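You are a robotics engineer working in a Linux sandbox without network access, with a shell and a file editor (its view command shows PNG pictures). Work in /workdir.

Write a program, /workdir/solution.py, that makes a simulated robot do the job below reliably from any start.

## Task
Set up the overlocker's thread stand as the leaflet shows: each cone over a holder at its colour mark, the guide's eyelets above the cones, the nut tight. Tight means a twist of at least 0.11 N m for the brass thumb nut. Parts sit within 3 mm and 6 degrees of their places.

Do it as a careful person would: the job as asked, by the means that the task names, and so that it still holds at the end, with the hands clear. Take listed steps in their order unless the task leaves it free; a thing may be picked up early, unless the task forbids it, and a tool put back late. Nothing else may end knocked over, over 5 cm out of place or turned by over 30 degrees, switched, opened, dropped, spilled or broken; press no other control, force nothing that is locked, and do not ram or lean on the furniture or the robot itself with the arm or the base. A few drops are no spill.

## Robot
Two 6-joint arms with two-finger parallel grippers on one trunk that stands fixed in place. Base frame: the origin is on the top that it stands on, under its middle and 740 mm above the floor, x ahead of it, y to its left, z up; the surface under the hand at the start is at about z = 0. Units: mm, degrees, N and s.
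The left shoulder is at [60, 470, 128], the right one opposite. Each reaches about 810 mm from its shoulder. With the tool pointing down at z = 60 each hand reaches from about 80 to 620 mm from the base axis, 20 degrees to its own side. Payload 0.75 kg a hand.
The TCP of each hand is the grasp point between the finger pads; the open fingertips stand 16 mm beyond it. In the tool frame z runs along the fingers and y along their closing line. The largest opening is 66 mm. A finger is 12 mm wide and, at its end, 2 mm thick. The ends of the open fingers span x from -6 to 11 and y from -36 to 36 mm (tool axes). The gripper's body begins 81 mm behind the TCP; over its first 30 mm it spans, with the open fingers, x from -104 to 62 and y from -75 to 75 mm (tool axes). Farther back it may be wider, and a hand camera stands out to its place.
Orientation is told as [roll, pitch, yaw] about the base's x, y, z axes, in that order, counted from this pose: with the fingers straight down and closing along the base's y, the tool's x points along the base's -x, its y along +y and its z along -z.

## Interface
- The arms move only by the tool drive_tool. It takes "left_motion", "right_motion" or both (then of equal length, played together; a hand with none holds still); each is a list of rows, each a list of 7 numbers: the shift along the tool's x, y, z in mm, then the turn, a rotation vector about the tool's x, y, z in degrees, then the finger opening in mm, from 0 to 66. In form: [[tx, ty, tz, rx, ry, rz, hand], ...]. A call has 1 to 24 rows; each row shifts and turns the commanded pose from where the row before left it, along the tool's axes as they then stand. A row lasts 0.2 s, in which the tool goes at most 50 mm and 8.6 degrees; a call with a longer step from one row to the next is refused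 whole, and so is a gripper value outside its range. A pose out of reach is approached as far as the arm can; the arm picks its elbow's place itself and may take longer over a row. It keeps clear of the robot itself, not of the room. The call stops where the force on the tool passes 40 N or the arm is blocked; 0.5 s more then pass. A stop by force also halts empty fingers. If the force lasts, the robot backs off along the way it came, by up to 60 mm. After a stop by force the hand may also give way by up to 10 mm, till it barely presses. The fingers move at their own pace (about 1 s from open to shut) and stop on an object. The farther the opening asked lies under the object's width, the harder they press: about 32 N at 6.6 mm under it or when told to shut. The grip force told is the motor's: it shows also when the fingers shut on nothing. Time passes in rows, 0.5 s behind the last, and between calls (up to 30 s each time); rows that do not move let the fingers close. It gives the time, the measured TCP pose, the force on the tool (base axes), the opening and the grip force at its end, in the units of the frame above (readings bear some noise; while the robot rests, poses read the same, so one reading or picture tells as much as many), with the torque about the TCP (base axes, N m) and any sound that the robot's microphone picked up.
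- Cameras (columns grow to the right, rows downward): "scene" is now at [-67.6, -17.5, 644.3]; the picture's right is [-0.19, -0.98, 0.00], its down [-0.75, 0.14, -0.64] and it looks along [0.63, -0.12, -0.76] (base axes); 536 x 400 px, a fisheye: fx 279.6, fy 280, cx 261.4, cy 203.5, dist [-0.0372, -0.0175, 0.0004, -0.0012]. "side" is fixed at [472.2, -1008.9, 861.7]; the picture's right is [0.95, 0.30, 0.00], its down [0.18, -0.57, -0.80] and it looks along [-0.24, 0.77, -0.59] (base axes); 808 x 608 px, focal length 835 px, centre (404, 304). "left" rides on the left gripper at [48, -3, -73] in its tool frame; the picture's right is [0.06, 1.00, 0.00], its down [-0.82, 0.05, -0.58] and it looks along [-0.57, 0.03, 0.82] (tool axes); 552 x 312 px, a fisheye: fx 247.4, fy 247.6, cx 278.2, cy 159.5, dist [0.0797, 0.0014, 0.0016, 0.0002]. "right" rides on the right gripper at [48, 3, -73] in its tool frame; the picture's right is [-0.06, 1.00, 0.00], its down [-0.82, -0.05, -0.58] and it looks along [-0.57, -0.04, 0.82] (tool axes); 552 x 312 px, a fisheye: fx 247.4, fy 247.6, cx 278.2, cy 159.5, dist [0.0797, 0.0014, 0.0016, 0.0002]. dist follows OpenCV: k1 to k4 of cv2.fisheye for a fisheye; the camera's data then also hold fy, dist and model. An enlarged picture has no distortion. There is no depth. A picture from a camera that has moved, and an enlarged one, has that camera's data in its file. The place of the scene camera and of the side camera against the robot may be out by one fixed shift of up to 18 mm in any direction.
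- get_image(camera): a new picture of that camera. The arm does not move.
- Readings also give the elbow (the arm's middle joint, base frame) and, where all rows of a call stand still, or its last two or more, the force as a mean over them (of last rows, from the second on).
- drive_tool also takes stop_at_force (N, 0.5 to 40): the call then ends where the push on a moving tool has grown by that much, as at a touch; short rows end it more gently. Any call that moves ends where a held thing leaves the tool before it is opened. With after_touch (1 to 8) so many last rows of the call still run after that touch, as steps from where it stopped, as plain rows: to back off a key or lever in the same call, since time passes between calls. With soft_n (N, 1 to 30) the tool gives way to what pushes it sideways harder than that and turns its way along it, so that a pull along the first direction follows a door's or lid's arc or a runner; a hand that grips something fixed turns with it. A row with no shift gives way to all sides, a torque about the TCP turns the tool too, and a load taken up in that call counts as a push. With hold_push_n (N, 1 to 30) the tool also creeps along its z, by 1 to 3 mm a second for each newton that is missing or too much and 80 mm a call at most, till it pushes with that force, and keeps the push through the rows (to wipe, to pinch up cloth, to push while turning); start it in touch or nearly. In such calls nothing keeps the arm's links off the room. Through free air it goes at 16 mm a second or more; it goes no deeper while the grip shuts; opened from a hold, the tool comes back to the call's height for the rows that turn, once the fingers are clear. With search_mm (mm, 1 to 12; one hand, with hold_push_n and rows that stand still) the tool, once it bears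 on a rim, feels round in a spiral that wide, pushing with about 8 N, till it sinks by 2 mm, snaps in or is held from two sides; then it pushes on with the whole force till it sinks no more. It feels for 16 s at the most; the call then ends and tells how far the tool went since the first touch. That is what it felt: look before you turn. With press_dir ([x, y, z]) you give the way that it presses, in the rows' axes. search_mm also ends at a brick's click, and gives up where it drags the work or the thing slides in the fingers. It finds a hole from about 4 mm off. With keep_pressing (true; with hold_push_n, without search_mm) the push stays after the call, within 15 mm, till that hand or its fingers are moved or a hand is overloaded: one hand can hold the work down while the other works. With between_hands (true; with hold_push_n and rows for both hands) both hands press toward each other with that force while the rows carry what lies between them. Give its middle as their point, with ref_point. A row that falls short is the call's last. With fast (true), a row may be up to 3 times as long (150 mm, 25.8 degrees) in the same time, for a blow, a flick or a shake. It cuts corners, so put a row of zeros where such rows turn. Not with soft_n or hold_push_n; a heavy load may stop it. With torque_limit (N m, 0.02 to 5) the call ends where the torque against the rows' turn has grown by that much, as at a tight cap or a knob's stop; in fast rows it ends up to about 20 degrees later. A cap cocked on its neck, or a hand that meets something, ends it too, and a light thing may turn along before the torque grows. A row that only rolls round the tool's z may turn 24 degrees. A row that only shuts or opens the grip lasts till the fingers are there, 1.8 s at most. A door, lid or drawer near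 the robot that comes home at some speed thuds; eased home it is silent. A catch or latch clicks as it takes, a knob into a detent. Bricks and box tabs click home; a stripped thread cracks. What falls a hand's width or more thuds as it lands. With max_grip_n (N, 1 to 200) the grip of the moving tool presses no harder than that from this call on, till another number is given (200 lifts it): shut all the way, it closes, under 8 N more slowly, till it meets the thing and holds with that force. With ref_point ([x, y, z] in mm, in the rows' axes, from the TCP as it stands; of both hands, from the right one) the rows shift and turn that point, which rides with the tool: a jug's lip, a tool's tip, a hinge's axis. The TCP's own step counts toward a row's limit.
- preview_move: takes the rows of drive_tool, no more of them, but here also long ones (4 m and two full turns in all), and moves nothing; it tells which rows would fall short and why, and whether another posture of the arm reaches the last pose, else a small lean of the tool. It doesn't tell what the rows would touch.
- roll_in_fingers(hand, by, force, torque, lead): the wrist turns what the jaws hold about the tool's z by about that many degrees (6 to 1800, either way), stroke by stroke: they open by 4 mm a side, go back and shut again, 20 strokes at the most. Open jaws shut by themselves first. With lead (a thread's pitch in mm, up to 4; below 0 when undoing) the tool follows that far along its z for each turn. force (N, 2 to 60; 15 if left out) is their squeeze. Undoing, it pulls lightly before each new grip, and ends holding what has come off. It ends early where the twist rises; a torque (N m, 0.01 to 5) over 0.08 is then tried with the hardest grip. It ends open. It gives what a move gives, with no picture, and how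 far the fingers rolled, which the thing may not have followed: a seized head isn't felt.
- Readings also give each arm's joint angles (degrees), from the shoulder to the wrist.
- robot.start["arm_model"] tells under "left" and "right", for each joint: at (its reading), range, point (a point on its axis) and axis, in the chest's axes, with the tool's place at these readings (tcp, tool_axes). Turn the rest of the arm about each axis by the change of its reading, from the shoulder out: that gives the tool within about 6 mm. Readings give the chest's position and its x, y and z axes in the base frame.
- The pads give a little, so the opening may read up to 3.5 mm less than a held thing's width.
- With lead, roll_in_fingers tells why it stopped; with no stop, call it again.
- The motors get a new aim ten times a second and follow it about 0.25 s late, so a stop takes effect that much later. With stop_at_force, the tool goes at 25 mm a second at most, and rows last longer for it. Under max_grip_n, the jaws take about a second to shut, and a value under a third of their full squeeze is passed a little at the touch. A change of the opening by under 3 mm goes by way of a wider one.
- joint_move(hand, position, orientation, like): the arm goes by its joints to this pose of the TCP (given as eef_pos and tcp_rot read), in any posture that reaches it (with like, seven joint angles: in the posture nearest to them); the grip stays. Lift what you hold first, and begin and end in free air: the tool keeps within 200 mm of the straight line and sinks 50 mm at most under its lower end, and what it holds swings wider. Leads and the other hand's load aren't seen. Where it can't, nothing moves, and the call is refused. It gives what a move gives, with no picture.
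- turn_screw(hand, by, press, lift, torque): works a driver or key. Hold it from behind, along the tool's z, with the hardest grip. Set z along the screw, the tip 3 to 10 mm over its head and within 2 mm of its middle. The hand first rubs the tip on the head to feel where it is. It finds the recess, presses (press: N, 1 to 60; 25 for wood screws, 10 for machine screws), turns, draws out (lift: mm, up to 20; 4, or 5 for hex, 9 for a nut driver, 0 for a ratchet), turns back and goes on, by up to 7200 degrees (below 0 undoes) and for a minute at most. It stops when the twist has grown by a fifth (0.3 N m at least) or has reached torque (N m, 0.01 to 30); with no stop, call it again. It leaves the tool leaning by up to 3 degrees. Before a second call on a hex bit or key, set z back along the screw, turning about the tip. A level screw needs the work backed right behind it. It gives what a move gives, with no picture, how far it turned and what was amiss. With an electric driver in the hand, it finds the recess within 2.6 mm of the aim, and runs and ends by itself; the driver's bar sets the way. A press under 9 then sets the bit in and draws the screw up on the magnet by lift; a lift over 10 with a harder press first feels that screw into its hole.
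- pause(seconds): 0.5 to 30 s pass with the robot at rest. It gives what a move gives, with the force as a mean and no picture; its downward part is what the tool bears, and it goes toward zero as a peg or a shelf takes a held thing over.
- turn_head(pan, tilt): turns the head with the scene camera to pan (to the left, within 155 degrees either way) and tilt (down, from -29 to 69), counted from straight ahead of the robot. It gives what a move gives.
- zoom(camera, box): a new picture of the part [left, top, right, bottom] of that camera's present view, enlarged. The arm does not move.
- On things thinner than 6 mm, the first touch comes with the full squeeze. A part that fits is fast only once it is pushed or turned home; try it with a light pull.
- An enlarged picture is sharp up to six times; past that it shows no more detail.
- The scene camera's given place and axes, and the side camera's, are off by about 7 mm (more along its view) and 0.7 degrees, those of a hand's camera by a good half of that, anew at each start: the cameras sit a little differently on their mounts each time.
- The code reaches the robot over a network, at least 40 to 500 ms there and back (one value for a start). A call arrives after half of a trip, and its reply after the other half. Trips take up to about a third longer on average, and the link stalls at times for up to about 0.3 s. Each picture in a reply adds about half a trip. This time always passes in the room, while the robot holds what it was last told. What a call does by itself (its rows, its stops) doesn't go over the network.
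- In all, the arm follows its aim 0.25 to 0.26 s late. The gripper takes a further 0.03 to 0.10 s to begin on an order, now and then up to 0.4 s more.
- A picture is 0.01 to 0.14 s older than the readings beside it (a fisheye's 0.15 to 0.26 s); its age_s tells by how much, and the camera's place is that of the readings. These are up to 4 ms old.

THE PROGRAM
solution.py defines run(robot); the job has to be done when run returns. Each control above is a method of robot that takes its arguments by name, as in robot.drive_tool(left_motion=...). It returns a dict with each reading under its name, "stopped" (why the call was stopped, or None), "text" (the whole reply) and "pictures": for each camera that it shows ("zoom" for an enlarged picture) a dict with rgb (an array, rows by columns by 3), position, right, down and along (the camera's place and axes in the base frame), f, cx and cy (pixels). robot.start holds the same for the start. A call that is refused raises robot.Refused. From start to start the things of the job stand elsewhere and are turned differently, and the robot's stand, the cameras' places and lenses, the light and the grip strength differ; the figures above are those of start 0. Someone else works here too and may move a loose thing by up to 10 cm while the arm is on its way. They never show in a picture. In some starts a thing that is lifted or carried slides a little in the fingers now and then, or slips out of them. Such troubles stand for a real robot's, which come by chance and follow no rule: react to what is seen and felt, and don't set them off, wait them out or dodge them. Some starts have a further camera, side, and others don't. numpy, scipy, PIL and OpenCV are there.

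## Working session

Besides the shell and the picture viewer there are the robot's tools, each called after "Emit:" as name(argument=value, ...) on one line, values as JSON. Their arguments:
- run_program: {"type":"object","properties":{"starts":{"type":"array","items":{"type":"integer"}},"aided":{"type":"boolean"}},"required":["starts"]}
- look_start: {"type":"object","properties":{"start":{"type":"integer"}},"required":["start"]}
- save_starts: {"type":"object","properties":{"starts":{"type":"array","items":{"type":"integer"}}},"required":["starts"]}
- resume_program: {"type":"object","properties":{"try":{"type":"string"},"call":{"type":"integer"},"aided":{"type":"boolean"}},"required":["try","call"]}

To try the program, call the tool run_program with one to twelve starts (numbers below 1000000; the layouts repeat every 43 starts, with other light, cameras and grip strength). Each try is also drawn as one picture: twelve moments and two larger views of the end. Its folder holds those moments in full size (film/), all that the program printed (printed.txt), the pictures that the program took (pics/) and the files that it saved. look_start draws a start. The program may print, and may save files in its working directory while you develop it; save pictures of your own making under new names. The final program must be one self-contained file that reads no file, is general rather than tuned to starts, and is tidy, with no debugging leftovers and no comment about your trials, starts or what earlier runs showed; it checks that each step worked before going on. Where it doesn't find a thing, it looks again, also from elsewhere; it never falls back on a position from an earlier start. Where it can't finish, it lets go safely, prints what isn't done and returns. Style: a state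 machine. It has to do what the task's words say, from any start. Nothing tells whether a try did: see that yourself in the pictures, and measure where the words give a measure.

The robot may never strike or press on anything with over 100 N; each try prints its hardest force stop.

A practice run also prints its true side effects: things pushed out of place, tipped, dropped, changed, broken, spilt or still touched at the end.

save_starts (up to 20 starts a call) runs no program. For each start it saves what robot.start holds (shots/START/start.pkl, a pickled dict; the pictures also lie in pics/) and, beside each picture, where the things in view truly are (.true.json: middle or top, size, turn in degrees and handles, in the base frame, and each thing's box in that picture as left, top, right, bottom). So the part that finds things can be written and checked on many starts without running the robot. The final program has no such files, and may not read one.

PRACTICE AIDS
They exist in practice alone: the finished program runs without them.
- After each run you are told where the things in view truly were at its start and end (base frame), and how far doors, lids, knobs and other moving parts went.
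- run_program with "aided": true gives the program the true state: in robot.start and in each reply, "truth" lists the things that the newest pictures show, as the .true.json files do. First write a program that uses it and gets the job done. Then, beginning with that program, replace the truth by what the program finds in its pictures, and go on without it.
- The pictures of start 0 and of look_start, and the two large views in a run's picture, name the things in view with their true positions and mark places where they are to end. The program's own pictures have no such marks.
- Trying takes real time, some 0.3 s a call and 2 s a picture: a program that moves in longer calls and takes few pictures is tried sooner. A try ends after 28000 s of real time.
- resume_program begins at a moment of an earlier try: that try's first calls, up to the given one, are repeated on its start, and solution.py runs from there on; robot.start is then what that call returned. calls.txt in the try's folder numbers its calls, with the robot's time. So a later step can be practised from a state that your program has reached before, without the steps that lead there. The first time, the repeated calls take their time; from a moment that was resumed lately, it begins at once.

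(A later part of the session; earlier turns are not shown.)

View /workdir/v/a.png

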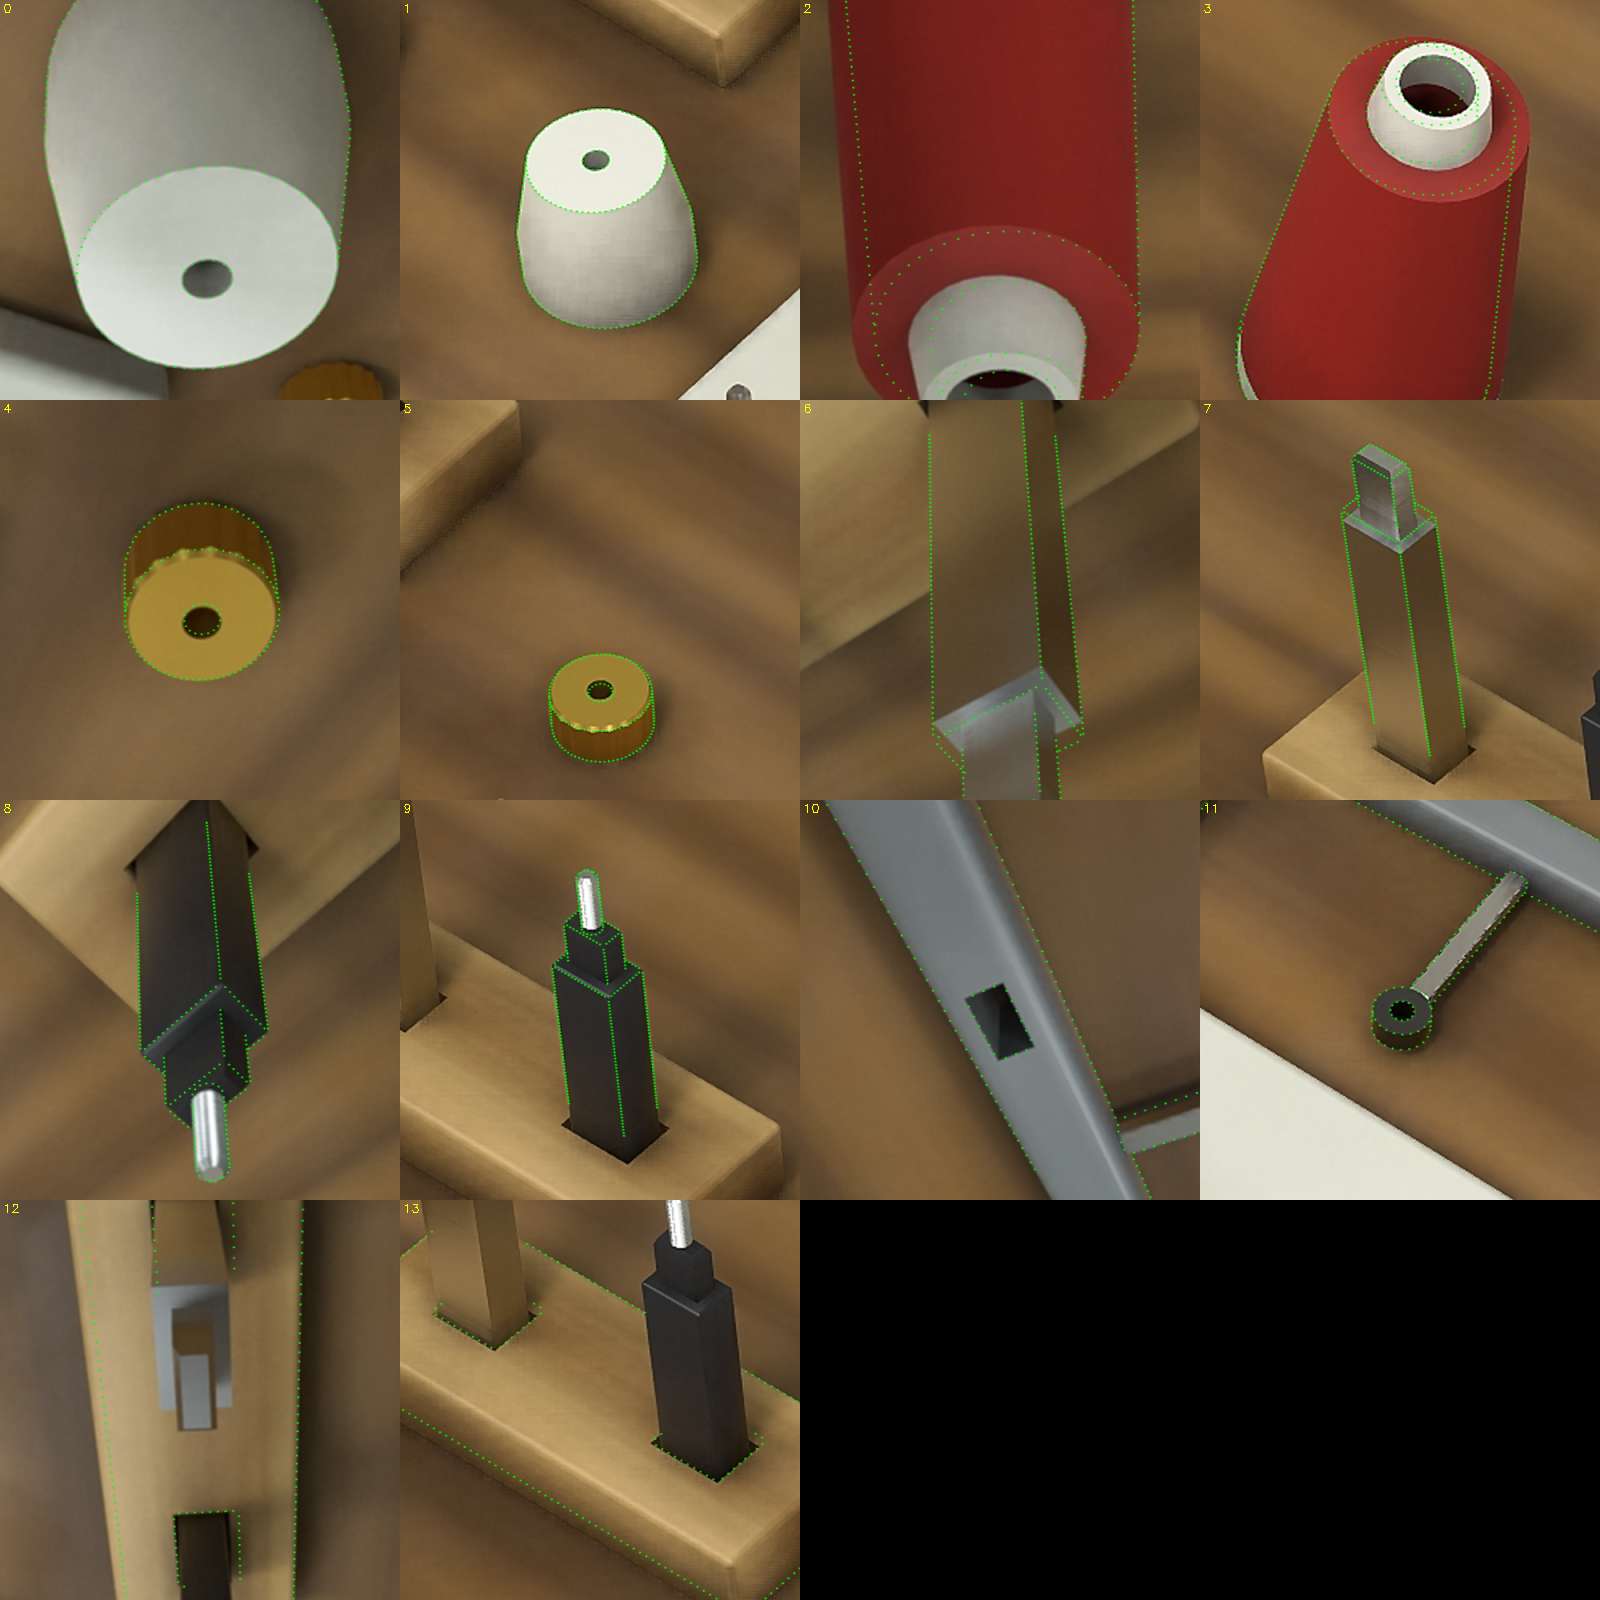

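```bash
cd /workdir && ls -la && ls src x runs && cat build.sh && cat src/a_base.py
```

```text
total 866464
drwxr-xr-x  9 agent agent      4096 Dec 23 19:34 .
drwxr-xr-x 22 root  root       4096 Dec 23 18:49 ..
-rw-r--r--  1 agent agent 443531472 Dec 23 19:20 G1.pkl
-rw-r--r--  1 agent agent 443552979 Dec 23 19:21 G2.pkl
-rw-r--r--  1 agent agent       686 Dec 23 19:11 P1.pkl
-rw-r--r--  1 agent agent       366 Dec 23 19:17 PF.pkl
-rw-r--r--  1 agent agent       366 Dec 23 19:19 PF2.pkl
-rwxr-xr-x  1 agent agent       210 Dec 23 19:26 build.sh
-rw-r--r--  1 agent agent      4384 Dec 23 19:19 bundle.py
-rw-r--r--  1 agent agent       829 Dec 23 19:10 dev.py
-rw-r--r--  1 agent agent       791 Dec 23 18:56 mont.py
drwxr-xr-x  2 agent agent      4096 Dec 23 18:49 pics
-rw-r--r--  1 agent agent      2794 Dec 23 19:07 rough.py
drwxr-xr-x  9 agent agent      4096 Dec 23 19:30 runs
drwxr-xr-x 32 agent agent      4096 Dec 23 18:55 shots
-rw-r--r--  1 agent agent     23347 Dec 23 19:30 solution.py
drwxr-xr-x  2 agent agent      4096 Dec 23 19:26 src
drwxr-xr-x  3 agent agent      4096 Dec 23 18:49 start0
-rw-r--r--  1 agent agent       708 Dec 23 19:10 t1.py
-rw-r--r--  1 agent agent       600 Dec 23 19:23 t10.py
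-rw-r--r--  1 agent agent      1641 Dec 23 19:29 t11.py
-rw-r--r--  1 agent agent       539 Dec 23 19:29 t12.py
-rw-r--r--  1 agent agent      4515 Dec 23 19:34 t13.py
-rw-r--r--  1 agent agent       960 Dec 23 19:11 t2.py
-rw-r--r--  1 agent agent       688 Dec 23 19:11 t3.py
-rw-r--r--  1 agent agent      1938 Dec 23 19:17 t4.py
-rw-r--r--  1 agent agent      1140 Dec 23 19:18 t5.py
-rw-r--r--  1 agent agent       880 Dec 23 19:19 t6.py
-rw-r--r--  1 agent agent       237 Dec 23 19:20 t7.py
-rw-r--r--  1 agent agent      2637 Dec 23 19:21 t8.py
-rw-r--r--  1 agent agent      2629 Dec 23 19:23 t9.py
drwxr-xr-x  2 agent agent      4096 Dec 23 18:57 v
drwxr-xr-x  2 agent agent      4096 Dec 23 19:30 x
-rw-r--r--  1 agent agent      2169 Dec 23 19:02 xlib.py
runs:
003_start3
004_start3
005_start3
006_start3
007_start1
007_start5
008_start1

src:
a_base.py
b_vision.py
d_chain.py

x:
sysid.py
sysid2.py
#!/bin/bash
# build.sh [experiment.py]: concatenates the sources (and an experiment that overrides run)
cd /workdir; cat src/*.py $@ > solution.py; python3 -c "import ast;ast.parse(open('solution.py').read())"
"""Sets up an overlocker's thread stand: holders, cones, two masts, the guide and the nut.

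The head camera maps the table. The hand cameras then measure, by fitting edge models of the
parts to their pictures, where a part lies, how it sits in the fingers and where its seat is.
Poses are 4x4 matrices; units are mm, degrees and N.
"""
import itertools
import math

import cv2
import numpy as np
from scipy.optimize import least_squares
from scipy.spatial import ConvexHull
from scipy.spatial.transform import Rotation

# ---------------------------------------------------------------------------------- geometry

X_AXIS, Y_AXIS, UP = np.eye(3)
TOOL_DOWN = np.diag([-1.0, 1.0, -1.0])


def vec(*values):
    return np.array(values, float)


def norm(v):
    return float(np.linalg.norm(v))


def unit(v):
    return v / np.maximum(np.linalg.norm(v, axis=-1, keepdims=True), 1e-9)


def wrap(angle, period=360.0):
    return (angle + period / 2) % period - period / 2


def rot(rotvec):
    return Rotation.from_rotvec(rotvec, degrees=True).as_matrix()


def rotvec(matrix):
    return Rotation.from_matrix(matrix[:3, :3]).as_rotvec(degrees=True)


def pose(position=(0, 0, 0), rotation=np.eye(3)):
    out = np.eye(4)
    out[:3, :3], out[:3, 3] = rotation, position
    return out


def upright(x, y, z=0.0, yaw=0.0):
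    return pose((x, y, z), rot(UP * yaw))


def inv(p):
    return pose(-p[:3, :3].T @ p[:3, 3], p[:3, :3].T)


def apply(p, points):
    return np.asarray(points, float) @ p[:3, :3].T + p[:3, 3]


def twist(x):
    """The pose of a shift x[:3] and a rotation vector x[3:]."""
    return pose(x[:3], rot(x[3:]))


def untwist(p):
    return np.r_[p[:3, 3], rotvec(p)]


def shifted(p, by):
    return pose(p[:3, 3] + by, p[:3, :3])


def turned(p, by, about):
    """The pose p turned by a rotation vector about a point, both in the outer frame."""
    r = rot(by)
    return pose(about + r @ (p[:3, 3] - about), r @ p[:3, :3])


def heading(v):
    return math.degrees(math.atan2(v[1], v[0]))


def yaw_of(p):
    return heading(p[:3, 0])


def tilt_of(p):
    return math.degrees(math.acos(np.clip(p[2, 2], -1, 1)))


def level(angle):
    """The horizontal unit vector of a heading."""
    return vec(math.cos(math.radians(angle)), math.sin(math.radians(angle)), 0)


def tool_rotation(yaw, lean=0.0):
    """Fingers down, the camera looking toward the heading yaw, the tips swung that way by lean."""
    return rot(UP * yaw) @ rot(-Y_AXIS * lean) @ TOOL_DOWN
```

```bash
cd /workdir && cat src/b_vision.py && cat src/d_chain.py
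```

```text
# ------------------------------------------------------------------------------------ vision

BRIGHT, EITHER, DARK = 1, 0, -1     # how the inner side of an edge looks against the outer


class View:
    """A picture with its lens. Its frame has x to the right, y down and z along the view."""

    def __init__(self, picture):
        self.rgb = np.asarray(picture["rgb"], np.float32)
        self.size = vec(self.rgb.shape[1], self.rgb.shape[0])
        self.f = vec(picture["f"], picture.get("fy", picture["f"]))
        self.dist = picture["dist"] if picture.get("model") == "fisheye" else None
        self.centre = vec(picture["cx"], picture["cy"]) - 0.5
        axes = np.array([picture["right"], picture["down"], picture["along"]], float).T
        self.pose = pose(picture["position"], Rotation.from_matrix(axes).as_matrix())
        self.tones = cv2.GaussianBlur(self.rgb, (0, 0), 0.7) + 24.0

    def _bend(self, angle):
        return angle * (1 + sum(k * angle ** (2 * i + 2) for i, k in enumerate(self.dist)))

    def project(self, points):
        flat, depth = points[..., :2], points[..., 2:]
        if self.dist is None:
            return self.centre + self.f * flat / np.maximum(depth, 1e-3)
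        radius = np.maximum(np.linalg.norm(flat, axis=-1, keepdims=True), 1e-9)
        angle = np.minimum(np.arctan2(radius, depth), 1.45)
        return self.centre + self.f * flat / radius * self._bend(angle)

    def rays(self, pixels):
        flat = (np.asarray(pixels, float) - self.centre) / self.f
        if self.dist is not None:
            radius = np.maximum(np.linalg.norm(flat, axis=-1, keepdims=True), 1e-9)
            table = np.linspace(0, 1.4, 1400)
            flat = flat / radius * np.tan(np.interp(radius, self._bend(table), table))
        return unit(np.concatenate([flat, np.ones_like(flat[..., :1])], -1))

    def contains(self, pixels, border=3.0):
        inside = np.all((pixels > border) & (pixels < self.size - 1 - border), axis=-1)
        if self.dist is not None:
            inside &= np.linalg.norm(pixels - self.centre, axis=-1) < 0.5 * self.size[0] - border
        return inside

    @staticmethod
    def sample(image, pixels):
        grid = pixels.reshape(-1, pixels.shape[-2], 2).astype(np.float32)
        out = cv2.remap(image, grid, None, cv2.INTER_LINEAR, borderMode=cv2.BORDER_REPLICATE)
        return out.reshape(pixels.shape[:-1] + image.shape[2:])


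class Shape:
    """The visible edges of a rigid part, and the convex solids with which it hides things."""

    def __init__(self, step=2.0):
        self.step = step
        self.straight = []      # point, tangent, normal a, normal b, rounding, tone, crease, weight
        self.lathes = []
        self.solids = []        # plane normals and offsets
        self._table = None

    def line(self, a, b, face_a, face_b, rounding=0.0, tone=EITHER, crease=True, weight=1.0):
        a, b = np.array(a, float), np.array(b, float)
        count = max(2, round(norm(b - a) / self.step - 0.26))
        for t in (np.arange(count) + 0.5) / count:
            self.straight.append(np.r_[a + t * (b - a), unit(b - a), face_a, face_b,
                                       rounding, tone, crease, weight])

    def rectangle(self, centre, size, tone, weight=1.0):
        """The outline of a mark or a hole on a face that looks up."""
        for side, along, half, span in ((X_AXIS, Y_AXIS, size[0] / 2, size[1] / 2),
                                        (Y_AXIS, X_AXIS, size[1] / 2, size[0] / 2)):
            for out in (side, -side):
                middle, reach = np.array(centre, float) + out * half, along * (span - 0.5)
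                self.line(middle - reach, middle + reach, UP, UP + 1e-3 * out, 0, tone, True, weight)

    def box(self, centre, size, rounding=0.0, tone=EITHER, crease=False, weight=1.0, foot=True):
        centre, half = np.array(centre, float), np.array(size, float) / 2
        axes = np.eye(3)
        self.solid(np.r_[axes, -axes], np.r_[centre + half, half - centre])
        for i, j, k in ((2, 0, 1), (2, 1, 0), (0, 1, 2)):
            for si, sj in itertools.product((1, -1), repeat=2):
                if weight and (foot or i != 2 or si > 0):
                    a, b = si * axes[i], sj * axes[j]
                    middle = centre + a * (half[i] - rounding) + b * (half[j] - rounding)
                    reach = axes[k] * (half[k] - max(rounding, 0.5))
                    self.line(middle - reach, middle + reach, a, b, rounding, tone, crease, weight)

    def lathe(self, profile, at=(0, 0), tone=EITHER, creases=None, weight=1.0, solid=True):
        """A convex body of revolution: (radius, height) from the foot up.

        creases gives, for a corner of the profile, the tone of the face over it against the one
        under it."""
        profile, at = np.array(profile, float), vec(*at, 0)
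        along = np.diff(profile, axis=0)
        normals = np.r_[[[0, -1]], unit(np.c_[along[:, 1], -along[:, 0]]), [[0, 1]]]
        if weight:
            self.lathes.append((profile, normals, at, tone, creases or {}, weight))
        if solid:
            ring = np.array([level(a) for a in range(0, 360, 20)])
            planes = [[-UP, UP]] + [ring * n[0] + UP * n[1] for n in normals[1:-1]]
            offsets = [[-profile[0, 1], profile[-1, 1]]]
            offsets += [np.full(len(ring), n @ p) for n, p in zip(normals[1:-1], profile)]
            planes = np.concatenate(planes)
            self.solid(planes, np.concatenate(offsets) + planes @ at)

    def circle(self, centre, radius, tone, weight=1.0):
        """The rim of a hole or a spot on a face that looks up."""
        count = max(12, round(2 * math.pi * radius / self.step - 0.26))
        for angle in np.arange(count) * 360 / count:
            out = level(angle)
            self.straight.append(np.r_[centre + radius * out, np.cross(UP, out), UP,
                                       UP + 1e-3 * out, 0, tone, True, weight])

    def hull(self, points):
        planes = np.unique(ConvexHull(points).equations.round(5), axis=0)
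        self.solid(planes[:, :3], -planes[:, 3])

    def solid(self, normals, offsets):
        self.solids.append((np.array(normals, float), np.array(offsets, float)))

    def add(self, other, shift=(0, 0, 0), edges=True):
        shift = np.array(shift, float)
        self.solids += [(n, d + n @ shift) for n, d in other.solids]
        if edges:
            self.straight += [np.r_[row[:3] + shift, row[3:]] for row in other.straight]
            self.lathes += [(p, n, at + shift, *rest) for p, n, at, *rest in other.lathes]
        self._table = None
        return self

    def edges(self, eye):
        """Rows of point, tangent, outward direction, tone and weight (0 where no edge shows)."""
        rows = [self._straight_edges(eye)] if self.straight else []
        for lathe in self.lathes:
            rows += self._lathe_edges(eye, *lathe)
        return np.concatenate(rows)

    def _straight_edges(self, eye):
        if self._table is None:
            self._table = np.array(self.straight)
        point, tangent, a, b, rest = np.split(self._table, [3, 6, 9, 12], axis=1)
        rounding, tone, crease, weight = rest.T
        sight = unit(eye - point)
        sees_a, sees_b = np.sum(sight * a, 1) > 0, np.sum(sight * b, 1) > 0
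        outline = sees_a != sees_b
        across = unit(np.cross(tangent, sight))
        across *= np.sign(np.sum(across * (a + b), 1))[:, None]
        out = np.where(outline[:, None], across, unit(b - a))
        point = point + rounding[:, None] * np.where(outline[:, None], across, unit(a + b))
        facing = np.minimum(np.sum(sight * a, 1), np.sum(sight * b, 1)) > 0.15
        tone = np.where(outline | (np.sum(a * b, 1) > 0.9), tone, EITHER)
        return np.c_[point, tangent, out, tone, weight * (outline | (facing & (crease > 0)))]

    def _lathe_edges(self, eye, profile, normals, at, tone, creases, weight):
        eye, rows = eye - at, []
        for i, (radius, height) in enumerate(profile):
            angles = np.linspace(0, 2 * np.pi, max(12, round(6.3 * radius / self.step)), False)
            ring = np.c_[np.cos(angles), np.sin(angles), 0 * angles]
            point = radius * ring + height * UP
            under, over = (ring * n[0] + UP * n[1] for n in normals[i:i + 2])
            sight = unit(eye - point)
            low, high = np.sum(sight * under, 1), np.sum(sight * over, 1)
            outline = (low > 0) != (high > 0)
            crease = (low > 0.05) & (high > 0.05) & (i in creases)
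            rows.append(np.c_[point + at, np.cross(UP, ring),
                              np.where(outline[:, None], under + over, under - over),
                              np.where(outline, tone, creases.get(i, EITHER)),
                              weight * (outline | crease)])
        for low, high, (out, up) in zip(profile, profile[1:], normals[1:]):
            cosine = (out * low[0] - up * (eye[2] - low[1])) / (out * norm(eye[:2]) + 1e-9)
            count = max(1, round(norm(high - low) / self.step - 0.26))
            line = low + np.outer((np.arange(count) + 0.5) / count, high - low)
            for side in (1, -1):
                ring = level(heading(eye) + side * math.degrees(math.acos(np.clip(cosine, -1, 1))))
                rest = np.r_[out * UP - up * ring, out * ring + up * UP, tone,
                             weight * (abs(cosine) < 0.99)]
                rows.append(np.c_[np.outer(line[:, 0], ring) + np.outer(line[:, 1], UP) + at,
                                  np.tile(rest, (count, 1))])
        return rows

    def hides(self, eye, points, margin):
        """Which points lie behind this shape, grown by margin, for an eye (all in its frame)."""
        hidden = np.zeros(len(points), bool)
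        for normals, offsets in self.solids:
            start = normals @ eye - offsets - margin
            rate = (points - eye) @ normals.T
            cross = -start / np.where(np.abs(rate) < 1e-9, 1e-9, rate)
            enter = np.where(rate < 0, cross, 0).max(1)
            leave = np.where(rate >= 0, cross, 1).min(1)
            hidden |= enter < np.minimum(leave, 1)
        return hidden


class Fit:
    """A fitted pose, with the share of the expected edges that the pictures show there."""

    def __init__(self, where, support, count, spread, information):
        self.pose, self.support, self.count = where, support, count
        self.spread, self.information = spread, information


def visible_edges(shape, where, covers, margin):
    """The edges of a shape at a pose in the camera's frame, less those hidden by the covers."""
    eye = inv(where)[:3, 3]
    rows = shape.edges(eye)
    index = np.flatnonzero(rows[:, 10] > 0)
    rows = rows[index]
    lifted = rows[:, :3] + 0.4 * unit(rows[:, 6:9]) + 1.5 * unit(eye - rows[:, :3])
    shown = ~shape.hides(eye, lifted, -0.1)
    points = apply(where, rows[:, :3])
    for cover, at in covers:
        back = inv(at)
        shown &= ~cover.hides(back[:3, 3], apply(back, points), margin)
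    shown &= points[:, 2] > 15
    return rows[shown], index[shown]


def image_edges(view, rows, where):
    """Pixel, outward normal and tangent in a view of each edge sample."""
    pixel = view.project(apply(where, rows[:, :3]))
    tangent = unit(view.project(apply(where, rows[:, :3] + 0.1 * rows[:, 3:6])) - pixel)
    normal = np.c_[-tangent[:, 1], tangent[:, 0]]
    out = view.project(apply(where, rows[:, :3] + 0.1 * unit(rows[:, 6:9]))) - pixel
    return pixel, normal * np.where(np.sum(normal * out, 1) < 0, -1, 1)[:, None], tangent


def edge_strength(step, tone):
    """How well a colour step from inside to outside agrees with the tone of an edge."""
    agrees = (tone == EITHER) | (step[..., 2] * tone < 0)
    return np.linalg.norm(step, axis=-1) * agrees


def match_edges(view, rows, where, reach):
    """For each sample the pixel of the nearest fitting edge within reach, and its strength."""
    pixel, normal, tangent = image_edges(view, rows, where)
    offsets = np.arange(-reach - 1.5, reach + 1.6, 0.5)
    grid = pixel[:, None] + offsets[:, None] * normal[:, None]
    profile = sum(view.sample(view.tones, grid + k * tangent[:, None]) for k in (-1.2, 0, 1.2)) / 3
    height = edge_strength((profile[:, 4:] - profile[:, :-4]) / 2, rows[:, 9:10])
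    strength = height[:, 1:-1] / profile[:, 3:-3].mean(2)
    offsets = offsets[2:-2]
    left, mid, right = height[:, :-2], height[:, 1:-1], height[:, 2:]
    merit = np.sqrt(strength) * ((mid >= left) & (mid > right)) / (1 + (offsets[1:-1] / reach) ** 2)
    best, each = merit.argmax(1), np.arange(len(rows))
    left, mid, right = left[each, best], mid[each, best], right[each, best]
    fine = 0.25 * (left - right) / np.minimum(left - 2 * mid + right, -1e-9)
    found = pixel + (offsets[best + 1] + np.clip(fine, -0.5, 0.5))[:, None] * normal
    return found, strength[each, best] * (merit[each, best] > 0), view.contains(pixel)


def fit(shape, views, guess, sigma, covers=(), reaches=(8, 4, 2.5, 2), start=None):
    """Refines a shape's pose in the camera's frame on views taken from one place.

    sigma is how far the shape may be off the guess, along and about its own axes."""
    prior = np.diag(1 / np.array(sigma, float) ** 2)
    where = guess if start is None else start
    for reach in reaches:
        rows, _ = visible_edges(shape, where, covers, 1.0 + reach / 4)
        parts, expected = [], 0.0
        for view in views if len(rows) else ():
            found, strength, inside = match_edges(view, rows, where, reach)
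            good = inside & (strength > 0.012)
            parts.append(np.c_[rows[good, :6], view.rays(found[good]), strength[good],
                               rows[good, 10], np.full(good.sum(), view.f[0])])
            expected += rows[inside, 10].sum()
        if sum(map(len, parts)) < 8:
            return Fit(where, 0.0, 0, 9.9, prior)
        point, tangent, ray, rest = np.split(np.concatenate(parts), [3, 6, 9], axis=1)
        strength, worth, focal = rest.T
        trust = np.minimum(strength / 0.06, 1) * worth
        for width in np.geomspace(reach, max(0.5, reach / 5), 5):
            plane = unit(np.cross(ray @ where[:3, :3], tangent))
            sight = point - inv(where)[:3, 3]
            scale = focal / np.linalg.norm(sight, axis=1)
            miss = np.sum(plane * sight, 1) * scale
            slope = np.c_[plane, np.radians(np.cross(point, plane))] * scale[:, None]
            weight = trust / (1 + (miss / width) ** 2) ** 2 / max(1.0, reach / 3) ** 2
            information = slope.T @ (slope * weight[:, None]) + prior
            pull = slope.T @ (weight * miss) + prior @ untwist(inv(guess) @ where)
            where = where @ twist(-np.linalg.solve(information, pull))
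    close = np.abs(miss) < np.clip(focal / 500, 0.9, 1.5)
    support = np.sum((np.minimum(strength / 0.03, 1) * worth)[close]) / expected
    spread = math.sqrt(np.mean(miss[close] ** 2)) if close.any() else 9.9
    return Fit(where, float(support), int(close.sum()), spread, information)


def search(shape, views, candidates, covers=(), blur=1.5, keep=3, apart=3.0):
    """The best few of many nearby poses in the camera's frame, by the edges under their outline."""
    candidates = np.asarray(candidates)
    middle = candidates[len(candidates) // 2]
    rows, _ = visible_edges(shape, middle, covers, 2.0)
    if len(rows) < 8:
        return []
    rows = rows[::1 + len(rows) // 220]
    points = np.einsum("cij,nj->cni", candidates[:, :3, :3], rows[:, :3]) + candidates[:, None, :3, 3]
    score = np.zeros(len(candidates))
    for view in views:
        _, normal, _ = image_edges(view, rows, middle)
        soft = np.log(cv2.GaussianBlur(view.tones, (0, 0), blur))
        pixels, reach = view.project(points), 1.2 * blur * normal
        step = view.sample(soft, pixels + reach) - view.sample(soft, pixels - reach)
        strength = edge_strength(step, rows[:, 9])
        score += (strength / (strength + 0.25) * view.contains(pixels)) @ rows[:, 10]
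    best = []
    for i in np.argsort(-score)[:400]:
        if all(np.abs(points[i] - points[j]).max() > apart for j in best):
            best.append(i)
            if len(best) == keep:
                break
    return list(candidates[best])


def grid(*spans):
    """All combinations of offsets, for (half range, step) pairs."""
    return np.array(list(itertools.product(
        *(np.arange(-round(half / step), round(half / step) + 1) * step for half, step in spans))))


# ---------------------------------------------------------------------------------- the arms

JOINTS = [0, 1, 3, 4, 5, 6]     # the third of the seven readings is no joint


class Chain:
    """The kinematics of one arm."""

    def __init__(self, model, chest):
        self.zero = np.array(model["at"], float)[JOINTS]
        self.limits = np.array(model["range"], float)[JOINTS]
        self.points = apply(chest, np.array(model["point"])[JOINTS])
        self.axes = unit(np.array(model["axis"])[JOINTS] @ chest[:3, :3].T)
        axes = Rotation.from_matrix(np.array(model["tool_axes"]).T).as_matrix()
        self.tool = chest @ pose(model["tcp"], axes)
        self.shoulder, elbow, wrist = self.points[[1, 2, 4]]
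        self.stretch = norm(elbow - self.shoulder) + norm(wrist - elbow)
        self.wrist = apply(inv(self.tool), wrist)
        self.skew = np.array([np.cross(np.eye(3), axis) for axis in self.axes])

    def frames(self, q):
        """The tool's pose, and a point on each joint's axis and that axis."""
        angles = np.radians(q - self.zero)[:, None, None]
        turns = np.eye(3) + np.sin(angles) * self.skew + (1 - np.cos(angles)) * self.skew @ self.skew
        rotation, shift, points, axes = np.eye(3), np.zeros(3), [], []
        for turn, point, axis in zip(turns, self.points, self.axes):
            points.append(rotation @ point + shift)
            axes.append(rotation @ axis)
            rotation = rotation @ turn
            shift = points[-1] - rotation @ point
        return pose(shift, rotation) @ self.tool, np.array(points), np.array(axes)

    def forward(self, q):
        return self.frames(q)[0]

    def jacobian(self, q):
        """The tool's pose, and its shift (mm) and turn (degrees) for a degree of each joint."""
        tool, points, axes = self.frames(q)
        return tool, np.c_[np.radians(np.cross(axes, tool[:3, 3] - points)), axes].T

    def slack(self, tool):
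        """How far the arm is from its full stretch with the tool at this pose."""
        return self.stretch - norm(apply(tool, self.wrist) - self.shoulder)

    def inverse(self, target, seed):
        """The joint angles near seed that give a tool pose, or None."""
        q = np.array(seed, float)
        for _ in range(60 if self.slack(target) > 0 else 0):
            tool, jacobian = self.jacobian(q)
            miss = np.r_[target[:3, 3] - tool[:3, 3], rotvec(target[:3, :3] @ tool[:3, :3].T)]
            if np.abs(miss).max() < 2e-3:
                return q
            step = np.linalg.solve(jacobian.T @ jacobian + 1e-5 * np.eye(6), jacobian.T @ miss)
            q += step * min(1.0, 20 / np.abs(step).max())
            q[2] = max(q[2], -10.5)
        return None


def read_tool(reply, hand):
    turn = Rotation.from_euler("xyz", reply[hand + "_tcp_rot"], degrees=True).as_matrix()
    return pose(reply[hand + "_eef_pos"], turn @ TOOL_DOWN)
```

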